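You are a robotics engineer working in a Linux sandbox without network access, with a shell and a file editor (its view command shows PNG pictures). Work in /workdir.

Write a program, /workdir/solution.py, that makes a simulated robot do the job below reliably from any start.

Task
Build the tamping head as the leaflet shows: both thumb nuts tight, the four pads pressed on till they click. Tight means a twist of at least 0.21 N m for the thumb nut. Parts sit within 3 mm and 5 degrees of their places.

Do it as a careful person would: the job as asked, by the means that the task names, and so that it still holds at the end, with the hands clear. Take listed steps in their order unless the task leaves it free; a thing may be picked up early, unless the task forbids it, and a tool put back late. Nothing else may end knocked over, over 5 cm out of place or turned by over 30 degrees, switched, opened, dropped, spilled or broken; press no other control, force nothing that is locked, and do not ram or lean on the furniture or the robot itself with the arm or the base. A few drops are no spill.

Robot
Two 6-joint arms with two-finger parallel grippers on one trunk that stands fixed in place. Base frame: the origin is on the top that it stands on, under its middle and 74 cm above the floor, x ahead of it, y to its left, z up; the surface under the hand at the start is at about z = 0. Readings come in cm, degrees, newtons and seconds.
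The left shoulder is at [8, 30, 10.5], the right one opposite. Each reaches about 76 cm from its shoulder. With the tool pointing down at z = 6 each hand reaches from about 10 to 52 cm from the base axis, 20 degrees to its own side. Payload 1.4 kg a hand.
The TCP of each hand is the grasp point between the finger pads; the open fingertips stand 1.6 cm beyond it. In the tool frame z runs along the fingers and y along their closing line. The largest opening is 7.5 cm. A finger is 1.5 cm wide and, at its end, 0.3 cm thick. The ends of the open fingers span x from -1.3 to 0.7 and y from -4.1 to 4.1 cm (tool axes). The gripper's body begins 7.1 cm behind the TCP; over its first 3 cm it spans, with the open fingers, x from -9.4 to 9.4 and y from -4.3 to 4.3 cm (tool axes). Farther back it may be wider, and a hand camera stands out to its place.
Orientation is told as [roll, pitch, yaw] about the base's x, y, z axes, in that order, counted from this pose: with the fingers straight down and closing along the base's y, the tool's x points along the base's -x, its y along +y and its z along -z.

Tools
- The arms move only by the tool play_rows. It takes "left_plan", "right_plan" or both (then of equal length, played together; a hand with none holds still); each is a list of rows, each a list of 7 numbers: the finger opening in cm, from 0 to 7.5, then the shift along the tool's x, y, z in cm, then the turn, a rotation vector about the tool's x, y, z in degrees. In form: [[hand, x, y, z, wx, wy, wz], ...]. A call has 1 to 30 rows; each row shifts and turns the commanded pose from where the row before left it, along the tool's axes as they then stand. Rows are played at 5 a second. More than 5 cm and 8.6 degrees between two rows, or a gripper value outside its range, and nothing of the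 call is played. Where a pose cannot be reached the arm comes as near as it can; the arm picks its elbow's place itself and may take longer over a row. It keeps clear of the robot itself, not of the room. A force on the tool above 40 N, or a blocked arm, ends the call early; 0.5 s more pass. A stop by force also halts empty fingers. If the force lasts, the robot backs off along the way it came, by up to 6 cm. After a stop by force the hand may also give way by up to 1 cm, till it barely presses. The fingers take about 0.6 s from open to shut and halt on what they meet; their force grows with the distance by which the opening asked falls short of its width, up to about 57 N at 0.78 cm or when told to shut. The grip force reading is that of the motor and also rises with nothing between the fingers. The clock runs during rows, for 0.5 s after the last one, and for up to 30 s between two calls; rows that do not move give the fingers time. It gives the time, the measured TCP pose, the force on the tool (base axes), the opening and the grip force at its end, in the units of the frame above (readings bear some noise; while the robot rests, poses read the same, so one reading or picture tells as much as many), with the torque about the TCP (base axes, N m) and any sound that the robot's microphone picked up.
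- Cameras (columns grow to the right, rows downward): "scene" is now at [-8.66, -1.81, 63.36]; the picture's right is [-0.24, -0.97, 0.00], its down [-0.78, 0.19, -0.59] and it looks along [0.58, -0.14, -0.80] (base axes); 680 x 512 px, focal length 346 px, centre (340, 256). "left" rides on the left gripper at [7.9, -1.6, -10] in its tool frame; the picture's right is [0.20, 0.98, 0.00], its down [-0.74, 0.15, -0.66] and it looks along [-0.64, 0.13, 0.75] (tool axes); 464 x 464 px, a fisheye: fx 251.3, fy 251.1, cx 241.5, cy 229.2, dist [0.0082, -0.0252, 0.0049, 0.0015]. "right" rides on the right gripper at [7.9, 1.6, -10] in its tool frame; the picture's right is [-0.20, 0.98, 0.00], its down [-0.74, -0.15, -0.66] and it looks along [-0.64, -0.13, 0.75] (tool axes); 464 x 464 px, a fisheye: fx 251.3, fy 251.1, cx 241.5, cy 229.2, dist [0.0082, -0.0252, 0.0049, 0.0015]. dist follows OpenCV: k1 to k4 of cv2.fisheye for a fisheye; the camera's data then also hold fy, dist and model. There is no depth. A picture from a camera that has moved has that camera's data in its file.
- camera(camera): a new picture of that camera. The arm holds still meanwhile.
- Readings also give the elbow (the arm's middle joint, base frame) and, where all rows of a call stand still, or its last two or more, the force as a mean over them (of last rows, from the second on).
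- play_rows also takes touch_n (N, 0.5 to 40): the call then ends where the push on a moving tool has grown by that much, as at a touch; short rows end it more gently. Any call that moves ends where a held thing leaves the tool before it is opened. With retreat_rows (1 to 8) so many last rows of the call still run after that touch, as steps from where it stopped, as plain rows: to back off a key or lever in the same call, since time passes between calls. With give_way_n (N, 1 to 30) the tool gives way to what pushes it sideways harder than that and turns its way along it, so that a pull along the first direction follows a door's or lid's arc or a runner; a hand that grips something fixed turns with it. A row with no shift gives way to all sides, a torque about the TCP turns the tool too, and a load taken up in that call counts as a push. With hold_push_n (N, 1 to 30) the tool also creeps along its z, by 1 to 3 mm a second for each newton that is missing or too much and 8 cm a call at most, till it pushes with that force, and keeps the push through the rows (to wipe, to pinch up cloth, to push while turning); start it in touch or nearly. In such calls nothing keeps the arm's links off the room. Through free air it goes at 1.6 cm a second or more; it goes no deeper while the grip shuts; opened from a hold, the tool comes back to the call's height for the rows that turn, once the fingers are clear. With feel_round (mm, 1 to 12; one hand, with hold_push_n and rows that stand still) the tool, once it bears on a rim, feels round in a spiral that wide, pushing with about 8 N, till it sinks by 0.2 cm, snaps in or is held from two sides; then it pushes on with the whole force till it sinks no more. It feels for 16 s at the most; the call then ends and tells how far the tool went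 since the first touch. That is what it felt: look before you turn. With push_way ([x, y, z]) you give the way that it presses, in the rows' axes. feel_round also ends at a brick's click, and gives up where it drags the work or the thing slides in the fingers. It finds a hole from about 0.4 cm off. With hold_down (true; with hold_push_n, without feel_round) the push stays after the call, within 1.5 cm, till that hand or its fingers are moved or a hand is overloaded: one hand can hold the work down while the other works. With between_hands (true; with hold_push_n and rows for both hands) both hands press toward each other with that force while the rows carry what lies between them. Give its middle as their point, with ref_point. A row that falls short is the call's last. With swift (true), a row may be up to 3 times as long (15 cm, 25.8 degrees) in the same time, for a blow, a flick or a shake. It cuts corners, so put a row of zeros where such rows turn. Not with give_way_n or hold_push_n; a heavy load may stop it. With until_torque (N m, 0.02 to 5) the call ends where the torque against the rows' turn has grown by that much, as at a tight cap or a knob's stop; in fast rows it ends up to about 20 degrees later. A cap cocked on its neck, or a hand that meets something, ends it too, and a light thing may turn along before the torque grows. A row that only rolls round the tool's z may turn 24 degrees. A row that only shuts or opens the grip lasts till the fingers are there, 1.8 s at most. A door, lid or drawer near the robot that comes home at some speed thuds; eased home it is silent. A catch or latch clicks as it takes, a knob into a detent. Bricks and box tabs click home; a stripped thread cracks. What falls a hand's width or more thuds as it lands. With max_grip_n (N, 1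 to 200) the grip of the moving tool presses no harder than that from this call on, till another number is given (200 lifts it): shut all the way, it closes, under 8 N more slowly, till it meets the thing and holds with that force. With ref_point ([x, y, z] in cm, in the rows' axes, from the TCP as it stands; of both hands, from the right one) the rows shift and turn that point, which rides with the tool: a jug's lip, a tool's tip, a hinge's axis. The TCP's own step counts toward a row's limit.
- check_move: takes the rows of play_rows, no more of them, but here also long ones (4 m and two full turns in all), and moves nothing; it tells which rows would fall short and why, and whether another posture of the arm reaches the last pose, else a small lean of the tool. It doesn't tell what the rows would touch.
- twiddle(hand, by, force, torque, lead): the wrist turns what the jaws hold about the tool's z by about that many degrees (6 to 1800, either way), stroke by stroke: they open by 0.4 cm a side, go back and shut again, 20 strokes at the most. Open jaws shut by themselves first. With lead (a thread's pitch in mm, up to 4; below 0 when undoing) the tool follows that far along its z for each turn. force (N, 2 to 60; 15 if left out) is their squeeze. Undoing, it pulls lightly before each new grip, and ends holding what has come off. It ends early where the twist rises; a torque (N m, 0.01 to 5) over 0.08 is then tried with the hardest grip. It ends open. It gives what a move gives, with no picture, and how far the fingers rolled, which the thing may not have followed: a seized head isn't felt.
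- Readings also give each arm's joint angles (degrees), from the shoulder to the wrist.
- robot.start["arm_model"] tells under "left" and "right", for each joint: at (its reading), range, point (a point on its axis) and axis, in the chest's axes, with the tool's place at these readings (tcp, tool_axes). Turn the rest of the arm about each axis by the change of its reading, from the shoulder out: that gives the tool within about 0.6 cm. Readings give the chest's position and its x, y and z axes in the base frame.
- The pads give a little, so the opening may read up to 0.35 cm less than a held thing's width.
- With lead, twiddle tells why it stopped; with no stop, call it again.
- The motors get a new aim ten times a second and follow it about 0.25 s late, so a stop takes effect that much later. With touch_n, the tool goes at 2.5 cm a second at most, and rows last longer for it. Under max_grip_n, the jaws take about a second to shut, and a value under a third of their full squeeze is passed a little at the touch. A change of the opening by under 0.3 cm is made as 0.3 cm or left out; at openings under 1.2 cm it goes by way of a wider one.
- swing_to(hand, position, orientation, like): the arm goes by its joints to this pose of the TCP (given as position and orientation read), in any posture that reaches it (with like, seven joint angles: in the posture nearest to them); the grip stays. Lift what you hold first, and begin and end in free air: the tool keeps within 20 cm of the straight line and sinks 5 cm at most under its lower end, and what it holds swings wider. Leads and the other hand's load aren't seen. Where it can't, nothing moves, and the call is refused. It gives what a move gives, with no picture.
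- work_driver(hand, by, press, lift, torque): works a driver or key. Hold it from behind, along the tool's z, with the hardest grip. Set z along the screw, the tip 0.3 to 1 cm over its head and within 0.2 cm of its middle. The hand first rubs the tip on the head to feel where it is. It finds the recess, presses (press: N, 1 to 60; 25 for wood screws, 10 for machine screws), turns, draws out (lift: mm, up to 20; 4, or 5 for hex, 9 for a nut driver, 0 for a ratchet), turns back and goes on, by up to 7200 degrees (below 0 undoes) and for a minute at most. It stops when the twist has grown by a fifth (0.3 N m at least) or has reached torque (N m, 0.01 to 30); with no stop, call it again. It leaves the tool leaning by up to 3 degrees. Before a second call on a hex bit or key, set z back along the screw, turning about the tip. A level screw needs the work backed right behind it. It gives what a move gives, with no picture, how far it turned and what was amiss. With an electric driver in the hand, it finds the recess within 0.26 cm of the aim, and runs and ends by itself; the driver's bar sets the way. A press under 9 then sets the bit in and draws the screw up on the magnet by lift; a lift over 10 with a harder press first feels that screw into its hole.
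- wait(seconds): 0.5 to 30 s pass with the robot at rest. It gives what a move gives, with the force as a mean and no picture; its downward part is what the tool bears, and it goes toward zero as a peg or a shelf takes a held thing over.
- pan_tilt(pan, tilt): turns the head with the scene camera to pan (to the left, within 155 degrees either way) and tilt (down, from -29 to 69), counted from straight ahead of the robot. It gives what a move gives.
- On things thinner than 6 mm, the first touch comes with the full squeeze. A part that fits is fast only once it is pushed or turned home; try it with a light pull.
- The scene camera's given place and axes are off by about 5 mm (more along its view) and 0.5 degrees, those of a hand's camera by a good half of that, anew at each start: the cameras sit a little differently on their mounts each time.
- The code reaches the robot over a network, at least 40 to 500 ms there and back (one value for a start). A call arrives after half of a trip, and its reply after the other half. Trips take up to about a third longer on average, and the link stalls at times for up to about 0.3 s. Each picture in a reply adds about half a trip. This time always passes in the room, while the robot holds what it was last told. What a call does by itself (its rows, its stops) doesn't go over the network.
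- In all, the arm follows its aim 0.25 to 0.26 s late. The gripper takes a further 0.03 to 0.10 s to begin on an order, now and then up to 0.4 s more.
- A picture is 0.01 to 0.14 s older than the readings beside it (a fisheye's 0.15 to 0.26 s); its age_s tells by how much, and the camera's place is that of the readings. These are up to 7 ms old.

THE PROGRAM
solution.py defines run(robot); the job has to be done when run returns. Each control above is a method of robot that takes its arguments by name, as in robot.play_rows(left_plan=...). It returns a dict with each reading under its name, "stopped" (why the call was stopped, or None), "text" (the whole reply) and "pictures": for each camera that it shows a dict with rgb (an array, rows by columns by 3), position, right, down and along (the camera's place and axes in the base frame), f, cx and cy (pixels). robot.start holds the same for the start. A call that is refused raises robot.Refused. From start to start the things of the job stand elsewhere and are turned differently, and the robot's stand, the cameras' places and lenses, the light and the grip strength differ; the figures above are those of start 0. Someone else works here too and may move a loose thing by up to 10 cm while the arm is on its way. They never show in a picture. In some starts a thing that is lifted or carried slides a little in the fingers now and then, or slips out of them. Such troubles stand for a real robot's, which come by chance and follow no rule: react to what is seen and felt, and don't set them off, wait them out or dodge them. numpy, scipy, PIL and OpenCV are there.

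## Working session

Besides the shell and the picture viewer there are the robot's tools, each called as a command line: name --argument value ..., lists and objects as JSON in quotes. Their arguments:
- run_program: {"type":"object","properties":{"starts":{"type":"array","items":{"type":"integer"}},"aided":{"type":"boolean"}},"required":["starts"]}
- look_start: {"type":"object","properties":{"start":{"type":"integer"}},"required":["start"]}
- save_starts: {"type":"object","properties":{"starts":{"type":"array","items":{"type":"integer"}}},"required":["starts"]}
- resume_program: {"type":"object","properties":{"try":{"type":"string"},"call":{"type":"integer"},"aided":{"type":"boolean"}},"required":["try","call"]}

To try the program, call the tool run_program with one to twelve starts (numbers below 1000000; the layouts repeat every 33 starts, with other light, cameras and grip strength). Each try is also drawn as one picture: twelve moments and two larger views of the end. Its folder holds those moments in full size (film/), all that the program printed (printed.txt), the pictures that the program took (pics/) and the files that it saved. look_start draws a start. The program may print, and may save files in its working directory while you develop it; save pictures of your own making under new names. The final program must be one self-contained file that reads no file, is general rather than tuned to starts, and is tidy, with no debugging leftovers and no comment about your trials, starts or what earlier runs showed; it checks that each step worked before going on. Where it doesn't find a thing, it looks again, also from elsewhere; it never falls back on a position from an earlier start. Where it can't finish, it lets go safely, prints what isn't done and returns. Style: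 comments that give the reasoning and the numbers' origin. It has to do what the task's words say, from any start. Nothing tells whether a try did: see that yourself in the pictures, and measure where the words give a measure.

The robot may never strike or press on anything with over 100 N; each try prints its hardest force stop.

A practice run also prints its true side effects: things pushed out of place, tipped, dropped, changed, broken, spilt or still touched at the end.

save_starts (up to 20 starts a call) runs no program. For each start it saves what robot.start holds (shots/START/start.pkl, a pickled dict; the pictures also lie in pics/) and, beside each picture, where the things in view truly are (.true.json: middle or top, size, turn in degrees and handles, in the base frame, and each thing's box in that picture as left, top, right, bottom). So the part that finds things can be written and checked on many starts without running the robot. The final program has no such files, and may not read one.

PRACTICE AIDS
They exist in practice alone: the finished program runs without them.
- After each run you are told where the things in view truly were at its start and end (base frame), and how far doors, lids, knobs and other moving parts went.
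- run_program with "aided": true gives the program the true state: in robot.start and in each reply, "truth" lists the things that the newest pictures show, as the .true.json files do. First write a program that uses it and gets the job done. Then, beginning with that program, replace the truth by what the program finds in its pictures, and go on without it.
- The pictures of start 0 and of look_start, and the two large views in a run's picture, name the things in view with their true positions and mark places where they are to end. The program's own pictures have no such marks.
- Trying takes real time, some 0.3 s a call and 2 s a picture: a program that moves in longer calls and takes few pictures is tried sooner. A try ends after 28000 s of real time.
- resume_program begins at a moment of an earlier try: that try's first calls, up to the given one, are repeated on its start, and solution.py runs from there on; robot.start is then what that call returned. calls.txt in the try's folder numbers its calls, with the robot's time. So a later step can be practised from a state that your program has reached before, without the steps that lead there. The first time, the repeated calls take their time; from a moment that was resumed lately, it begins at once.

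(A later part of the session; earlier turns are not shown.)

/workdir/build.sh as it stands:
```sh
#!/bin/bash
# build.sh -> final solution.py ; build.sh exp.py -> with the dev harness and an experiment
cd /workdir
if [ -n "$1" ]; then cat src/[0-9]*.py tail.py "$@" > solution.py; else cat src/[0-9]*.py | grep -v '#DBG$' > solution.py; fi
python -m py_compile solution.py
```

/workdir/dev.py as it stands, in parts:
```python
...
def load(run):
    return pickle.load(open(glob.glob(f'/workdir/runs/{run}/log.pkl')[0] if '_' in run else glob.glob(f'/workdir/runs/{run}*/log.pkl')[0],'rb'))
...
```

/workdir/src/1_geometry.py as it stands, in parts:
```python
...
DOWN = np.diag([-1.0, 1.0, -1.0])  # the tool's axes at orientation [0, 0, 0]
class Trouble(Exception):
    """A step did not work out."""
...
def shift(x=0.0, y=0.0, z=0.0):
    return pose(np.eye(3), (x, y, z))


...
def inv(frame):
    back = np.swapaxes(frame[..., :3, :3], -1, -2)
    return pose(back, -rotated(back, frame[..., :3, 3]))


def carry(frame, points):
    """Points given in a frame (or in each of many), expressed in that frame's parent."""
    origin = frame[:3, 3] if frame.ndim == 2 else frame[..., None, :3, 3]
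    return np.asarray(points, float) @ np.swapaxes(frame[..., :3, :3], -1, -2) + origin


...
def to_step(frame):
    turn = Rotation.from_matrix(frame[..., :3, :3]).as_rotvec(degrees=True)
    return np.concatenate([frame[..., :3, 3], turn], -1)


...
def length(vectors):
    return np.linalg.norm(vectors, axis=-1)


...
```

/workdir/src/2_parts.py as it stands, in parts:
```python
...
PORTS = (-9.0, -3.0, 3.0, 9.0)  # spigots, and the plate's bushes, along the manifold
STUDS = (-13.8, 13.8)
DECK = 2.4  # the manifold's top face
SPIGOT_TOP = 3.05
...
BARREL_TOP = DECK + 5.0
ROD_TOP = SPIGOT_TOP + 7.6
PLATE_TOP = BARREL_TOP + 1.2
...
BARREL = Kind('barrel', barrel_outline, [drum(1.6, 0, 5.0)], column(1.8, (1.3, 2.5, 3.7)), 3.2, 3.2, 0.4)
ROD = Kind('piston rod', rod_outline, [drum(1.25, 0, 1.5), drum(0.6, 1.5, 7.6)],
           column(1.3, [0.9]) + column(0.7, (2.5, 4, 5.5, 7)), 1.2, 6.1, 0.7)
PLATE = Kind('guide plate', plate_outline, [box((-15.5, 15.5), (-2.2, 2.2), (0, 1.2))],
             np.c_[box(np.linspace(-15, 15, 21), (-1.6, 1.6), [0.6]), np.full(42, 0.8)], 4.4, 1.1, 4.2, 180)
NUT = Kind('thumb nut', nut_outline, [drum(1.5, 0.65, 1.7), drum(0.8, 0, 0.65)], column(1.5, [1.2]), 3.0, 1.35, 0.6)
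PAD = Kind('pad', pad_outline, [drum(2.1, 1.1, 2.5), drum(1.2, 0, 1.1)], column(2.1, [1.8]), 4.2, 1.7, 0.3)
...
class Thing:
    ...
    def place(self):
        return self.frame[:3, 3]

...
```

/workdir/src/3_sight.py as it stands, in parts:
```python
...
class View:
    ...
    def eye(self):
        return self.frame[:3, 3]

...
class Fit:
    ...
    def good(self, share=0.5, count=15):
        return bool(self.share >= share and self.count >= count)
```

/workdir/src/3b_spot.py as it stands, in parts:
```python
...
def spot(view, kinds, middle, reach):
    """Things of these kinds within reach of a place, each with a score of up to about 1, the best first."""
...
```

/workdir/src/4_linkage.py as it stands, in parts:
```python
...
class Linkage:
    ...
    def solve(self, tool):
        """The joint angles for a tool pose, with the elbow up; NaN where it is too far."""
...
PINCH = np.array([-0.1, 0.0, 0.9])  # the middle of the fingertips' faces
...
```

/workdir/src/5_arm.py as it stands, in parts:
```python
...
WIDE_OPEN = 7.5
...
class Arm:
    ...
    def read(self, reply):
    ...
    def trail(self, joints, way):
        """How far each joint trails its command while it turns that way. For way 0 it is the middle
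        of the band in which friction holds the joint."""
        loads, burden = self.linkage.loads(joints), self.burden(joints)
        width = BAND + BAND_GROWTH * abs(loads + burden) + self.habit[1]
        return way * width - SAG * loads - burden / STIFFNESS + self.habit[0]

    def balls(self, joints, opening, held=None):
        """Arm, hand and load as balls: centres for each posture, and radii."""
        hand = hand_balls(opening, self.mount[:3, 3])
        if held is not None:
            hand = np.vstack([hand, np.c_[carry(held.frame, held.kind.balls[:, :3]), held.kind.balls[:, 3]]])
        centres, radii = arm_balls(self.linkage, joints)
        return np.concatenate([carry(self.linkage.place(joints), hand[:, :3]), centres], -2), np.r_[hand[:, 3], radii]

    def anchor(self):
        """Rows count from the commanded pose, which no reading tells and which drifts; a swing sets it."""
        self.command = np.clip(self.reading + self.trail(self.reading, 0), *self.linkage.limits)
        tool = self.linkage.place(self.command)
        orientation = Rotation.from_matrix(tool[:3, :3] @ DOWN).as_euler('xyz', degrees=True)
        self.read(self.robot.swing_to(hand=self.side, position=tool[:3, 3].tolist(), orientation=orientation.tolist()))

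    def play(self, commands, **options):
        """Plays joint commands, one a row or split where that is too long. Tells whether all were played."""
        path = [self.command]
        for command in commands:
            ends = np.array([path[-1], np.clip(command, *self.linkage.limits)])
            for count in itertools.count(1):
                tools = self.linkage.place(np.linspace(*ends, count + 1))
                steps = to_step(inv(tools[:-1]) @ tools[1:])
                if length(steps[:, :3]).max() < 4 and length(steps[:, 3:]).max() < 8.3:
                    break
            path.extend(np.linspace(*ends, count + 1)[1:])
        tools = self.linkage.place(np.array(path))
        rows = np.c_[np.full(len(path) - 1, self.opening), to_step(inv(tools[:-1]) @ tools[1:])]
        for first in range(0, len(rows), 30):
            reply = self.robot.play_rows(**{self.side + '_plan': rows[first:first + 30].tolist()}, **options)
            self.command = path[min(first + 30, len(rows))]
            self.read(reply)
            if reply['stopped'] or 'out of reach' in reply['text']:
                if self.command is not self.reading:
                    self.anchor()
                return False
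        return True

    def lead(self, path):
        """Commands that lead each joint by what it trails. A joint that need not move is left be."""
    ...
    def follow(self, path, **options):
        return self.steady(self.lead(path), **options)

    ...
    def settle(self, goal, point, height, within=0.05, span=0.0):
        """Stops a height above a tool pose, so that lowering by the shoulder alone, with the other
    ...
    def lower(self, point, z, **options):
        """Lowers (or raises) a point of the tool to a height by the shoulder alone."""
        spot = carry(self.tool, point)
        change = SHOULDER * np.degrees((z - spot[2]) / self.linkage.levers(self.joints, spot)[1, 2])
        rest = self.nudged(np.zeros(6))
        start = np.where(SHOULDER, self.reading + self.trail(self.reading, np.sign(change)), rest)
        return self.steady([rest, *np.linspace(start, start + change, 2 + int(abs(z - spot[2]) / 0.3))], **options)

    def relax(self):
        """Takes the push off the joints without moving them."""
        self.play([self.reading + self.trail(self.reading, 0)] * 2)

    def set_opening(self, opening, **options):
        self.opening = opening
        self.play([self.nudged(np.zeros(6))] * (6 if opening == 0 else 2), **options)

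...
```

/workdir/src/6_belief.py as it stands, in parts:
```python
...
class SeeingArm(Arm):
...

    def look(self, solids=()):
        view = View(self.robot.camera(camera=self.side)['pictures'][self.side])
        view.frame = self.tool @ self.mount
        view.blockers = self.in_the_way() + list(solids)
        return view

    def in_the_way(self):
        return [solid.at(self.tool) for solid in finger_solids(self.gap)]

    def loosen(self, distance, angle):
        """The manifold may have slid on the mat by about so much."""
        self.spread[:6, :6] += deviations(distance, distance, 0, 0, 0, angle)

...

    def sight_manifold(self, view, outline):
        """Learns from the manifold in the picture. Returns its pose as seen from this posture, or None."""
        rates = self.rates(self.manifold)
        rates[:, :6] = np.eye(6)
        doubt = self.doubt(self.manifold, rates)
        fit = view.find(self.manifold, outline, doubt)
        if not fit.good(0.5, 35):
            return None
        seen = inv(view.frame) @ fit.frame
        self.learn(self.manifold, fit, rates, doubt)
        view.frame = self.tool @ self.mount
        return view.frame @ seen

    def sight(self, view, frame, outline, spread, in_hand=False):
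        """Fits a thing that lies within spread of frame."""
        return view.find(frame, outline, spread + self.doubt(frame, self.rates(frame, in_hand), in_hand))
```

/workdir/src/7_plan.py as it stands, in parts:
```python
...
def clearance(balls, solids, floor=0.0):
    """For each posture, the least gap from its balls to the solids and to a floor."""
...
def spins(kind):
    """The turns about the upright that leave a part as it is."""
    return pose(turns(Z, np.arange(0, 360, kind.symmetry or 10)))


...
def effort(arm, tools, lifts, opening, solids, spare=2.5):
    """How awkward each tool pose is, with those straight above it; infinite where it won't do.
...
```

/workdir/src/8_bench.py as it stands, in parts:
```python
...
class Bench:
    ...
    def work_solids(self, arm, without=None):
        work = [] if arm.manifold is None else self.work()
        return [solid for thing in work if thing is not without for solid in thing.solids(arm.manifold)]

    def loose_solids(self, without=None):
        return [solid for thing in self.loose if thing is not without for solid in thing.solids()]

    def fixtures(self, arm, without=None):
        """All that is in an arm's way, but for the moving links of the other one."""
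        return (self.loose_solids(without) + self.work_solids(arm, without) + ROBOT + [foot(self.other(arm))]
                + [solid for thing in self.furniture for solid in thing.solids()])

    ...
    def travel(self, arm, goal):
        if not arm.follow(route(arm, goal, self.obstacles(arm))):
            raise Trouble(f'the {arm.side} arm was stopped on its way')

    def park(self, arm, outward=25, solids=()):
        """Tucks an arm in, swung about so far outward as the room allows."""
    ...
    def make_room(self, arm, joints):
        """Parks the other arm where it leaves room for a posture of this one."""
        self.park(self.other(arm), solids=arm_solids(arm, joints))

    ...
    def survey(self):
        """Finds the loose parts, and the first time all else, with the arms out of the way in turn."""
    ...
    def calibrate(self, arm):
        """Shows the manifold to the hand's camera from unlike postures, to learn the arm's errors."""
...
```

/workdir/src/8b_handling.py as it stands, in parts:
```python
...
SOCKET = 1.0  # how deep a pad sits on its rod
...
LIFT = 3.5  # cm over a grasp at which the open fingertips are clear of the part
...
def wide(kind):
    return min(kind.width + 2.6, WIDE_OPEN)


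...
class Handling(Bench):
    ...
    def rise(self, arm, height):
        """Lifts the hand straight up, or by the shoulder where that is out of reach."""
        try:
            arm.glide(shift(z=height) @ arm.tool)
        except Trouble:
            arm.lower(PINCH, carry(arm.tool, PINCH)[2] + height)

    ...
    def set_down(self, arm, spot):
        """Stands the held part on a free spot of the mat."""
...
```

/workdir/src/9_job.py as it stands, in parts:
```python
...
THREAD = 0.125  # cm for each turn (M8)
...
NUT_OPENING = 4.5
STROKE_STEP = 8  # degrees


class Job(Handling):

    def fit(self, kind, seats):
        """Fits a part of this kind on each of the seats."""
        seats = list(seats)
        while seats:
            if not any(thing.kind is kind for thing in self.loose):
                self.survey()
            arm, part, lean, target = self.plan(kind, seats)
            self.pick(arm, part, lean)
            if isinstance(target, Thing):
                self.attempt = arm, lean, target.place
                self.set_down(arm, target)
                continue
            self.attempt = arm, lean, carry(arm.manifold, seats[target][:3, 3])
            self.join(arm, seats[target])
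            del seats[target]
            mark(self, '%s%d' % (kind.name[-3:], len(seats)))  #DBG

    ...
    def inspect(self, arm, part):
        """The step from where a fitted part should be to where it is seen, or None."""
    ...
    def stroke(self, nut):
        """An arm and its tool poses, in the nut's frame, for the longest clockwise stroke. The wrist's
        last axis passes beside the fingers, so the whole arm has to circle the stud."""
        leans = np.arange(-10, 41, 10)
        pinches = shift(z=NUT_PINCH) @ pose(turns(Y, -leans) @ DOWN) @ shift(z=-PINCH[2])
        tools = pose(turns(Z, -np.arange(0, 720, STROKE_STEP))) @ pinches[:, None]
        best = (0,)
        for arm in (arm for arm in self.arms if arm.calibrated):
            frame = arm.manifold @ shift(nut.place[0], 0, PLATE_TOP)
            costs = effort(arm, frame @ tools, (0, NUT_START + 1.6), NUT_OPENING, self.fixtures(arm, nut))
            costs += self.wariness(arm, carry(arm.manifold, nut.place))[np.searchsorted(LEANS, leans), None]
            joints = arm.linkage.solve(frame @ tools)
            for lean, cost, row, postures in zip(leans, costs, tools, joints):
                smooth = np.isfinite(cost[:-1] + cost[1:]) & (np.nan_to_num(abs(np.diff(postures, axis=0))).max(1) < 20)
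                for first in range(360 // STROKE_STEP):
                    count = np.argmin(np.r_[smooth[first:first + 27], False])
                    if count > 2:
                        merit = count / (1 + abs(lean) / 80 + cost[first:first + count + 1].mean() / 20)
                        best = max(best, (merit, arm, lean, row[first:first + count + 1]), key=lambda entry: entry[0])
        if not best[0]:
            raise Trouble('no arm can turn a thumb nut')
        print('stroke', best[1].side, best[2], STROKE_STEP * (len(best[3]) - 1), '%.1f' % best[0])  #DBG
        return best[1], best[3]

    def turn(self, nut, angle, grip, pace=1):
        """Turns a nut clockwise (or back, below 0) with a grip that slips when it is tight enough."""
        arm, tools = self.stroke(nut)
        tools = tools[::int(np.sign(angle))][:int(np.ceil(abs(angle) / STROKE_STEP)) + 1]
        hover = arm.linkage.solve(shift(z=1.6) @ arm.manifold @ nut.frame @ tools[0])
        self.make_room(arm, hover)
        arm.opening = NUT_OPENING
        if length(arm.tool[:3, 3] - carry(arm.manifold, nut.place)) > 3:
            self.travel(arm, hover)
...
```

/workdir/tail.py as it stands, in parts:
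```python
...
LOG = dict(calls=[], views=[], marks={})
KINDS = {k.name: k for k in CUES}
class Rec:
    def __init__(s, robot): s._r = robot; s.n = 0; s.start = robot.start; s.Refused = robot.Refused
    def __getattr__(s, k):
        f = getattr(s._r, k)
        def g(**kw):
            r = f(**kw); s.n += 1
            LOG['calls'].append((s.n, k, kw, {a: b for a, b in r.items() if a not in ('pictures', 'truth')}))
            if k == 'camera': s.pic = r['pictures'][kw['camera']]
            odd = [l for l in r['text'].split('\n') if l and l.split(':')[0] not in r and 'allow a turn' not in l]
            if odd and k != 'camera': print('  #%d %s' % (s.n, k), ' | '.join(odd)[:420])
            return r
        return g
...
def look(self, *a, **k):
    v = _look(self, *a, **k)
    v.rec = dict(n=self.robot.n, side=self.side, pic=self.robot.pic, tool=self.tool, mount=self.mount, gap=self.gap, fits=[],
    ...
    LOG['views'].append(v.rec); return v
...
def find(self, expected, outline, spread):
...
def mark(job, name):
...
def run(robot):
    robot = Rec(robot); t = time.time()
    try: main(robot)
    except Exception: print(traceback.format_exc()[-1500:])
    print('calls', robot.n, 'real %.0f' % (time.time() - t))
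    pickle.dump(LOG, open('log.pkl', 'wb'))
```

```bash
cd /workdir && cut -c1-210 runs/029_start0/printed.txt | head -75; grep -n "#6[56]" runs/029_start0/printed.txt | cut -c1-330
```

```text
plan thumb nut 4.3 right [ 38.9 -32.8] 0 1
  picked [-0.07 -0.03 -0.05  0.62 -0.12 -0.57] 2.85 435
  held [-0.06  0.08 -0.02  0.89 -0.01  0.07] 1.00 37
  held [-0.01 -0.02 -0.05  0.63 -0.01  0.01] 1.00 38
  work [ 0.07 -0.02  0.01 -0.07  0.02 -0.08] 0.73 175
  held [-0.01  0.01 -0.01  0.15  0.01  0.01] 0.95 37
  work [ 0.06  0.01 -0.02 -0.04  0.01 -0.05] 0.72 163
  dip True [0. 0.] [-0.02  0.07] z -0.61 [ 1.49  0.93 -0.  ] 443
  inspect True [-0.01  0.01 -0.03 -0.4   0.11  0.  ] 0.96 54
MARK nut1 call 447
plan thumb nut 5.0 right [ 43.2 -12.7] 10 0
  picked [ 0.06  0.    0.07 -0.38 -0.13  0.08] 2.81 457
  held [-0.07 -0.   -0.03  0.   -0.03  0.07] 1.00 38
  held [ 0.03 -0.05 -0.06  0.03 -0.07  0.03] 1.00 37
  work [ 0.03  0.2   0.01  0.06 -0.05 -0.09] 0.69 157
  held [ 0.01 -0.01 -0.03  0.01 -0.07  0.  ] 1.00 37
  work [ 0.03  0.16  0.03  0.08 -0.03 -0.03] 0.69 147
  dip True [0. 0.] [ 0.03 -0.06] z -0.55 [0.33 0.4  0.35] 465
  inspect True [ 0.08  0.01  0.08 -0.05  0.95  0.  ] 1.00 56
MARK nut0 call 469
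stroke right 0 216 21.8
  inspect True [-0.01  0.03  0.11 -0.18  0.22 -0.01] 0.96 54
  stroke [-0.07  0.05  0.16] 2.85 [-0.03  0.08  0.22 -0.29  0.07 -0.86] [-0.05, -0.06, 0.08] [4.4, -1.1, 1.7] 1.46 476
  stroke [0.01 0.11 0.12] 2.85 [ 0.05  0.06  0.14  0.19  0.32 -0.45] [0.01, -0.02, 0.07] [2.3, -1.2, 1.6] 1.06 483
  stroke [ 0.04 -0.02  0.2 ] 2.85 [ 0.01  0.06  0.25 -0.18  0.05 -0.56] [0.01, -0.09, 0.07] [3.2, -0.6, 0.8] 1.05 490
  stroke [-0.09 -0.03 -0.01] 2.85 [ 0.04  0.04  0.07  0.19  0.22 -0.55] [-0.03, -0.14, 0.08] [3.2, -0.1, 0.9] 1.13 496
  stroke [-0.15 -0.07  0.  ] 2.85 [ 0.17  0.02  0.05  0.08  0.12 -0.56] [-0.04, -0.07, 0.08] [4.2, 0.4, 0.8] 0.75 502
  stroke [ 0.03 -0.02  0.03] 2.85 [ 0.05  0.05  0.04  0.07  0.02 -0.45] [0.12, -0.12, 0.06] [3.0, -2.2, 1.5] 0.87 509
  stroke [-0.04  0.03  0.08] 2.89 [ 0.01  0.1   0.1  -0.19  0.36 -0.79] [0.04, -0.05, 0.08] [3.9, 1.5, -0.2] 1.18 515
  inspect True [-0.04 -0.    0.01 -0.47 -0.25  0.01] 0.86 48
  inspect True [ 0.04 -0.02  0.05 -0.43  0.16  0.04] 0.97 115
MARK A4 call 520
stroke left 10 192 16.8
  inspect True [0.06 0.06 0.02 0.1  0.12 0.  ] 0.96 54
  stroke [ 0.02 -0.13  0.28] 2.85 [ 0.29  0.03  0.21 -0.12 -0.   -0.69] [-0.09, -0.03, 0.08] [0.1, 2.0, -7.6] -0.66 531
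  stroke [ 0.03  0.03 -0.51] 2.89 [ 0.22  0.09 -0.42 -0.6   0.42 -0.57] [-0.09, -0.01, 0.08] [-2.5, 5.3, 0.8] -0.75 537
  stroke [ 0.2  -0.09  0.2 ] 2.89 [ 0.34  0.08  0.19 -0.12 -0.01 -0.69] [-0.04, 0.0, 0.07] [1.6, 2.0, -7.2] -0.59 543
  stroke [-0.01 -0.23 -0.52] 2.85 [ 0.13  0.11 -0.48 -0.8   0.32 -0.57] [-0.09, 0.02, 0.07] [-2.0, 4.4, 1.0] -0.85 549
  stroke [ 0.05 -0.33  0.19] 2.92 [ 0.17  0.08  0.16 -0.17 -0.2  -0.39] [-0.06, 0.02, 0.04] [-0.6, 3.0, -5.5] -0.44 555
  stroke [-0.07 -0.27 -0.32] 2.89 [-0.03  0.1  -0.26 -0.79 -0.28 -0.5 ] [-0.09, 0.04, 0.06] [-1.6, 4.0, -6.2] -0.81 561
  stroke [-0.01 -0.55  0.13] 2.85 [ 0.16  0.06  0.03 -0.42 -0.62 -0.6 ] [-0.07, 0.02, 0.11] [-2.3, 4.2, -7.7] -0.49 567
  stroke [-0.18 -0.38 -0.24] 2.89 [ 0.04  0.14 -0.26 -0.58 -0.38 -0.58] [-0.09, 0.02, 0.08] [-0.7, 2.1, 0.3] -0.71 572
  stroke [ 0.08 -0.36  0.34] 2.89 [ 0.19  0.08  0.31 -0.04 -0.31 -0.2 ] [-0.07, 0.05, 0.1] [-0.7, 3.2, -7.8] -0.2 577
  stroke [-0.09 -0.6  -0.38] 2.85 [-0.    0.06 -0.31 -0.84 -0.48 -0.21] [-0.06, 0.0, 0.09] [-2.2, 3.9, -6.2] -0.37 582
  stroke [ 0.02 -0.42  0.23] 2.92 [ 0.2   0.05  0.27  0.04 -0.31 -0.29] [-0.09, -0.03, 0.09] [-2.1, 2.7, -6.1] -0.25 587
  stroke [-0.34 -0.33 -0.06] 2.92 [ 0.23  0.12 -0.21 -0.47 -0.39 -0.89] [0.0, -0.04, 0.16] [-0.7, 0.8, -4.5] -0.72 592
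  stroke [-0.22 -0.33 -0.36] 0.0 [ -0.73   1.89  -0.2  -15.11  -4.24 -66.02] [-0.05, 0.0, -0.08] [0.2, -0.2, -0.5] 0.0 598
  stroke [ 0.18  0.08 -0.39] 2.89 [-0.    0.06 -0.2  -0.51 -0.18 -1.47] [-0.01, -0.1, 0.23] [-3.6, 4.4, -0.4] -1.76 604
  stroke [ 0.14 -0.21 -0.23] 2.89 [-0.05 -0.12 -0.17 -0.05  0.03 -1.91] [0.08, 0.02, 0.22] [2.2, -3.5, 0.3] -2.2 610
  inspect True [ 0.02 -0.02  0.01 -0.44  0.97  0.  ] 0.96 54
  inspect True [-0.03 -0.03  0.11 -0.89 -0.79 -0.11] 0.98 114
MARK Bsnug call 615
stroke left 10 192 16.8
  inspect True [ 0.03  0.01 -0.01 -1.38 -0.67 -0.  ] 0.93 52
  stroke [-0.08  0.28 -0.08] 2.89 [-0.69 -0.09 -0.05  0.57 -1.55  0.3 ] [0.02, -0.09, -0.1] [-0.6, 0.5, -4.1] 1.13 623
  stroke [0.19 0.07 0.08] 2.85 [ 0.13  0.14  0.07  0.04 -0.09  0.34] [0.06, 0.19, -0.1] [6.1, -4.1, 2.0] 1.01 628
  inspect True [ 0.03  0.   -0.03 -0.93 -0.95 -0.  ] 0.96 54
  inspect True [ 0.08 -0.05  0.09  0.03 -0.85 -0.07] 0.71 84
stroke right 0 216 21.8
  inspect True [-0.06  0.05  0.13 -0.45  0.2   0.  ] 0.95 53
  stroke [0.03 0.02 0.09] 2.85 [ 0.17  0.05  0.2   0.31 -0.13 -0.77] [-0.01, -0.03, 0.06] [4.1, 0.3, -0.5] 0.87 644
  stroke [-0.14 -0.07 -0.02] 2.85 [ 0.15  0.04  0.04 -0.07  0.1  -0.75] [-0.1, -0.09, 0.07] [3.4, 0.2, 1.3] 0.99 650
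  stroke [ 0.04  0.07 -0.01] 2.85 [ 0.27 -0.02  0.06 -0.06  0.19 -0.66] [0.02, -0.11, 0.07] [3.6, -0.2, 0.0] 0.64 657
  stroke [0.09 0.13 0.23] 0.0 [-1.92  0.05  0.26 -0.36 -5.67  0.72] [-0.03, 0.02, 0.01] [1.2, 0.0, -1.0] 0.0 664
  stroke [-0.18  0.03 -0.15] 2.92 [-0.13  0.05 -0.05 -0.74 -0.12 -0.96] [0.02, -0.04, 0.18] [1.9, -0.4, 1.3] 1.59 670
  stroke [-0.09 -0.04 -0.11] 2.89 [-0.48  0.1  -0.1  -0.82 -1.25 -1.38] [0.05, 0.0, 0.22] [4.9, -0.7, 1.8] 2.09 676
  inspect True [-0.1   0.02  0.05 -0.44  0.59  0.01] 0.91 51
  inspect True [ 0.08  0.03  0.03 -0.15  0.56 -0.23] 0.99 78
MARK Asnug call 681
stroke left 10 208 18.1
  inspect True [ 0.08 -0.04  0.05 -0.23  0.32 -0.  ] 0.96 54
  stroke [0.11 0.11 0.07] 2.92 [-0.07  0.07 -0.   -0.58 -0.46 -0.97] [-0.05, 0.02, 0.16] [1.6, -0.7, -0.3] -1.32 691
  stroke [ 0.04 -0.05 -0.17] 2.89 [-0.05  0.07 -0.08 -0.4  -0.18 -0.78] [0.03, -0.07, 0.05] [-3.7, 5.0, -0.1] -1.22 697
  inspect True [ 0.01  0.02  0.04 -0.96 -1.27 -0.  ] 0.96 54
  inspect True [ 0.03 -0.08 -0.02 -0.27 -0.17 -0.29] 0.79 95
```

```bash
cd /workdir
python - <<'E'
s=open('src/9_job.py').read()
head=s[:s.index("    def turn(self, nut, angle, grip, pace=1):")]
head=head.replace("STROKE_STEP = 8  # degrees\n","""STROKE_STEP = 8  # degrees
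# The twist as read: 0.21 N m are asked for, the wrist's friction adds 0.07, and readings scatter by 0.1.
TIGHT = 0.42
""")
head=head.replace("@ shift(z=-PINCH[2])\n","@ shift(0.25, 0, -PINCH[2])\n")
head=head.replace("""        \"\"\"Fits a part of this kind on each of the seats.\"\"\"
        seats = list(seats)
""","""        \"\"\"Fits a part of this kind on each of the seats, and strikes those off the list.\"\"\"
""")
head=head.replace("""                self.survey()
            arm, part""","""                self.survey()
                if not any(thing.kind is kind for thing in self.loose):
                    raise Trouble(f'no {kind.name} is to be seen')
            arm, part""")
tail='''    def sight_nut(self, arm, nut):
        step = self.inspect(arm, nut)
        if step is None or length(step[:2]) > 0.5:
            raise Trouble('a thumb nut is not to be seen on its stud')
        nut.frame[2, 3] += step[2]

    def reach_nut(self, nut, way):
        """Brings open fingers over a nut. Returns the arm and the tool poses of its stroke."""
        arm, tools = self.stroke(nut)
        tools = tools[::way]
        self.attempt = arm, None, carry(arm.manifold, nut.place)
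        hover = arm.linkage.solve(shift(z=1.6) @ arm.manifold @ nut.frame @ tools[0])
        self.make_room(arm, hover)
        arm.opening = NUT_OPENING
        self.travel(arm, hover)
        arm.anchor()
        self.sight_nut(arm, nut)
        arm.settle(arm.manifold @ nut.frame @ tools[0], PINCH, 0.8, 0.2)
        return arm, tools

    def grip_nut(self, arm, nut, tools, force):
        """Centres the fingers on a nut and shuts them. Returns the postures of the stroke."""
        tools = arm.manifold @ nut.frame @ tools
        pinch = carry(tools[0], PINCH)
        if length((carry(arm.tool, PINCH) - pinch)[:2]) > 0.25:
            arm.settle(tools[0], PINCH, 0, 0.15)
        for _ in range(2):
            if abs(carry(arm.tool, PINCH)[2] - pinch[2]) > 0.22:
                arm.lower(PINCH, pinch[2])
        e = to_step(inv(tools[0]) @ arm.tool)[:3]  #DBG
        arm.set_opening(0, max_grip_n=force)
        print('  grip', force, e, arm.gap, self.robot.n)  #DBG
        if abs(arm.gap - NUT.width + 0.12) > 0.35:
            raise Trouble('the fingers did not close on a thumb nut')
        return arm.linkage.solve(tools)

    def roll(self, arm, nut, path, way):
        """Turns a gripped nut along postures. Returns the twist at their end."""
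        commands = arm.lead(path)
        arm.play(commands + commands[-1:] * 2)
        print('    roll', len(path), arm.gap, to_step(inv(arm.linkage.place(path[-1])) @ arm.tool), arm.reply[arm.side + '_wrist_torque'], arm.reply[arm.side + '_contact_force'], (arm.command - arm.reading)[5].round(2))  #DBG
        if arm.gap < NUT.width - 0.7:
            raise Trouble('the fingers slipped off a thumb nut')
        nut.frame[2, 3] = max(nut.place[2] - way * THREAD * len(path) * STROKE_STEP / 360, PLATE_TOP)
        return arm.reply[arm.side + '_wrist_torque'][2]

    def release_nut(self, arm, nut, back=()):
        """Opens the fingers, and takes them back along these tool poses or else up."""
        arm.relax()
        arm.set_opening(NUT_OPENING)
        if len(back):
            arm.follow(arm.linkage.solve(arm.manifold @ nut.frame @ back))
        else:
            self.rise(arm, 2.0)
            self.sight_nut(arm, nut)
            self.inspect(arm, next(thing for thing in self.fitted if thing.kind is PLATE))  #DBG

    def run_down(self, nut, gap):
        """Runs a nut down till about so much is left between it and the plate."""
        for _ in range(3):
            if nut.place[2] < PLATE_TOP + gap + 0.08:
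                return
            arm, tools = self.reach_nut(nut, 1)
            left = int((nut.place[2] - PLATE_TOP - gap) / THREAD * 360 / STROKE_STEP)
            while left > 0:
                count = min(left, len(tools) - 1)
                self.roll(arm, nut, self.grip_nut(arm, nut, tools, 10)[1:count + 1], 1)
                left -= count
                self.release_nut(arm, nut, tools[count::-1] if left else ())
        raise Trouble('a thumb nut does not go down its stud')

    def ease(self, nut):
        """Turns a tight nut back by some 200 degrees."""
        arm, tools = self.reach_nut(nut, -1)
        left = 200 // STROKE_STEP
        while left > 0:
            count = min(left, len(tools) - 1)
            self.roll(arm, nut, self.grip_nut(arm, nut, tools, 45)[1:count + 1], -1)
            left -= count
            self.release_nut(arm, nut, tools[count::-1] if left else ())

    def tighten(self, nut, grip=30, tight=TIGHT):
        """Turns a nut till it is tight. The grip slips before the thread can strip; as slipping fingers
        soon roll off the nut, the twist is read every few rows."""
        arm, tools = self.reach_nut(nut, 1)
        turned = 0
        while turned < 6 * 360:
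            path, stiff = self.grip_nut(arm, nut, tools, grip), 0
            for first in range(1, len(path), 4):
                twist = self.roll(arm, nut, path[first:first + 4], 1)
                if twist > tight:
                    return self.release_nut(arm, nut)
                stiff += twist > 0.25
                if stiff == 2:
                    if tight > 1: return self.release_nut(arm, nut)  #DBG
                    grip = min(grip + 8, 57)
                    break
            turned += STROKE_STEP * (first + 3)
            self.release_nut(arm, nut, tools[first + 3::-1])
        raise Trouble('a thumb nut does not get tight')

    # ---- the whole

    def recover(self):
        """Gets the hands clear and empty after a step has failed."""
        if self.attempt:
            self.setbacks.append(self.attempt)
        self.attempt = None
        for arm in self.arms:
            if arm.held and arm.gap < arm.held.kind.width - 0.7:
                arm.held = None
            if not arm.held and arm.opening == 0:
                arm.relax()
                arm.set_opening(min(arm.gap + 1.5, WIDE_OPEN))
            for _ in range(4):
                centres, radii = arm.balls(arm.joints, arm.gap, arm.held)
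                if clearance((centres, radii), self.loose_solids() + self.work_solids(arm)) < 1.2:
                    self.rise(arm, 1.5)
            if arm.held:
                spots = self.spots(arm.held.kind, 25)
                costs = [effort(arm, spot.frame @ spins(spot.kind) @ inv(arm.held.frame), (0, LIFT), wide(spot.kind),
                                self.fixtures(arm)).min() for spot in spots]
                self.set_down(arm, spots[np.argmin(costs)])

    def persist(self, step, *arguments):
        """Does a step; when it fails, puts things right and takes it up again."""
        for number in itertools.count():
            try:
                if number:
                    self.recover()
                return step(*arguments)
            except Trouble as trouble:
                print('TROUBLE', trouble, self.robot.n, traceback.format_exc().split('\\n')[-5].strip()[-40:])  #DBG
                mark(self, 'trouble%d' % self.robot.n)  #DBG
                if number == 7:
                    raise
                print(f'Trying again, as {trouble}.')

    def get_ready(self):
        for arm in self.arms:
            arm.anchor()
        self.survey()
        for arm in self.arms:
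            if not arm.calibrated:
                self.calibrate(arm)
        if not any(arm.calibrated for arm in self.arms):
            raise Trouble("the hands' cameras do not make out the manifold")
        mark(self, 'ready')  #DBG

    def fasten(self):
        """The studs stand outside the barrels, so a nut that is run home alone levers the plate's other
        end up. The second nut finds its stop against the first and is eased off; then they are tightened in turn."""
        first, second = (thing for thing in self.fitted if thing.kind is NUT)
        self.persist(self.run_down, first, 0.22)
        self.persist(self.run_down, second, 0.15)
        mark(self, 'rundown')  #DBG
        self.persist(self.tighten, second)
        self.persist(self.ease, second)
        for nut in first, second, first:
            self.persist(self.tighten, nut)
        mark(self, 'tight')  #DBG
'''
open('src/9_job.py','w').write(head+tail)

s=open('src/5_arm.py').read()
old=s[s.index("        self.command = np.clip(self.reading + self.trail(self.reading, 0), *self.linkage.limits)\n        tool"):s.index("    def play(self")]
new='''        command = np.clip(self.reading + self.trail(self.reading, 0), *self.linkage.limits)
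        tool = self.linkage.place(command)
        orientation = Rotation.from_matrix(tool[:3, :3] @ DOWN).as_euler('xyz', degrees=True)
        try:
            reply = self.robot.swing_to(hand=self.side, position=tool[:3, 3].tolist(), orientation=orientation.tolist())
        except self.robot.Refused:
            return
        self.command = command
        self.read(reply)

'''
s=s.replace(old,new)
open('src/5_arm.py','w').write(s)

s=open('src/6_belief.py').read()
old=s[s.index("    def sight_manifold"):s.index("        seen = inv(view.frame) @ fit.frame")]
new='''    def sight_manifold(self, view, outline):
        """Learns from the manifold in the picture. Returns its pose as seen from this posture, or None."""
        rates = self.rates(self.manifold)
        rates[:, :6] = np.eye(6)
        spread = self.spread.copy()
        for distance, angle, share in (0.02, 0.04, 0.5), (0.7, 2, 0.55):  # it may have been nudged
            self.loosen(distance, angle)
            doubt = self.doubt(self.manifold, rates)
            fit = view.find(self.manifold, outline, doubt)
            if fit.good(share, 35):
                break
        else:
            self.spread = spread
            return None
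'''
s=s.replace(old,new)
s=s.replace("    def look(self, solids=()):","    def look(self):").replace("self.in_the_way() + list(solids)","self.in_the_way()")
open('src/6_belief.py','w').write(s+'\n')

s=open('src/8b_handling.py').read()
open('src/8b_handling.py','w').write(s)

s=open('tail.py').read()
s=s.replace("class Rec:","""_print = print; _log = open('log.txt', 'w')
def print(*a): _print(*a, file=_log, flush=True)
class Rec:""",1)
s=s.replace("""    try: main(robot)
    except Exception: print(traceback.format_exc()[-1500:])
    print('calls', robot.n, 'real %.0f' % (time.time() - t))
""","""    end = 'ok'
    try: main(robot)
    except Exception as e: print(traceback.format_exc()[-1500:]); end = repr(e)[:100]
    _print(end, 'last', list(LOG['marks'])[-1:], 'troubles', sum(k.startswith('trou') for k in LOG['marks']), 'real %.0f' % (time.time() - t))
""")
s=s.replace("            r = f(**kw); s.n += 1\n","""            try: r = f(**kw)
            except s.Refused as e: s.n += 1; print('  #%d %s REFUSED' % (s.n, k), str(e)[:200]); raise
            s.n += 1
""")
s=s.replace("            if k == 'camera': s.pic = r['pictures'][kw['camera']]\n","            if k == 'camera': s.pic = r['pictures'][kw['camera']]\n            if k == 'camera' and kw['camera'] == 'scene': LOG.setdefault('scenes', []).append((s.n, s.pic))\n")
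open('tail.py','w').write(s)
E
cat > e1.py <<'E'
def main(robot):
    job=Job(robot)
    job.persist(job.get_ready)
    for kind,xs,z in ((BARREL,PORTS,DECK),(ROD,PORTS,SPIGOT_TOP),(PLATE,[0],BARREL_TOP),(NUT,STUDS,PLATE_TOP)):
        job.persist(job.fit,kind,[shift(x,0,z) for x in xs])
    job.fasten()
    try: job.persist(job.fit,PAD,[shift(x,0,ROD_TOP-SOCKET) for x in PORTS])
    except Trouble: job.recover()
    if int(robot.start['pictures']['scene']['f']*10)%2:
        nut=next(t for t in job.fitted if t.kind is NUT)
        for g in (38,46,57): print('STRIP TEST',g);job.tighten(nut,g,9)
    for a in job.arms: job.park(a)
    mark(job,'end')
E
./build.sh e1.py; python -c "
import pickle
for s in (0,1,3,5,6,10,17,21): print(s,int(pickle.load(open(f'/workdir/shots/{s}/start.pkl','rb'))['pictures']['scene']['f']*10)%2)"; head -5 runs/029_start0/calls.txt; grep -n -i refus runs/*/calls.txt | head -3
```

```text
0 1
1 1
3 0
5 1
6 1
10 0
17 0
21 0
1 0.9 s swing_to
2 7.6 s play_rows
3 11.3 s play_rows
4 12.2 s swing_to
5 19.0 s play_rows
```

```bash
cd /workdir && cat build.sh && wc -l src/*.py
```

```text
#!/bin/bash
# build.sh -> final solution.py ; build.sh exp.py -> with the dev harness and an experiment
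cd /workdir
if [ -n "$1" ]; then cat src/[0-9]*.py tail.py "$@" > solution.py; else cat src/[0-9]*.py | grep -v '#DBG$' > solution.py; fi
python -m py_compile solution.py
  151 src/1_geometry.py
  167 src/2_parts.py
  161 src/3_sight.py
  101 src/3b_spot.py
  120 src/4_linkage.py
  231 src/5_arm.py
  102 src/6_belief.py
  144 src/7_plan.py
  181 src/8_bench.py
  277 src/8b_handling.py
  253 src/9_job.py
 1888 total
```

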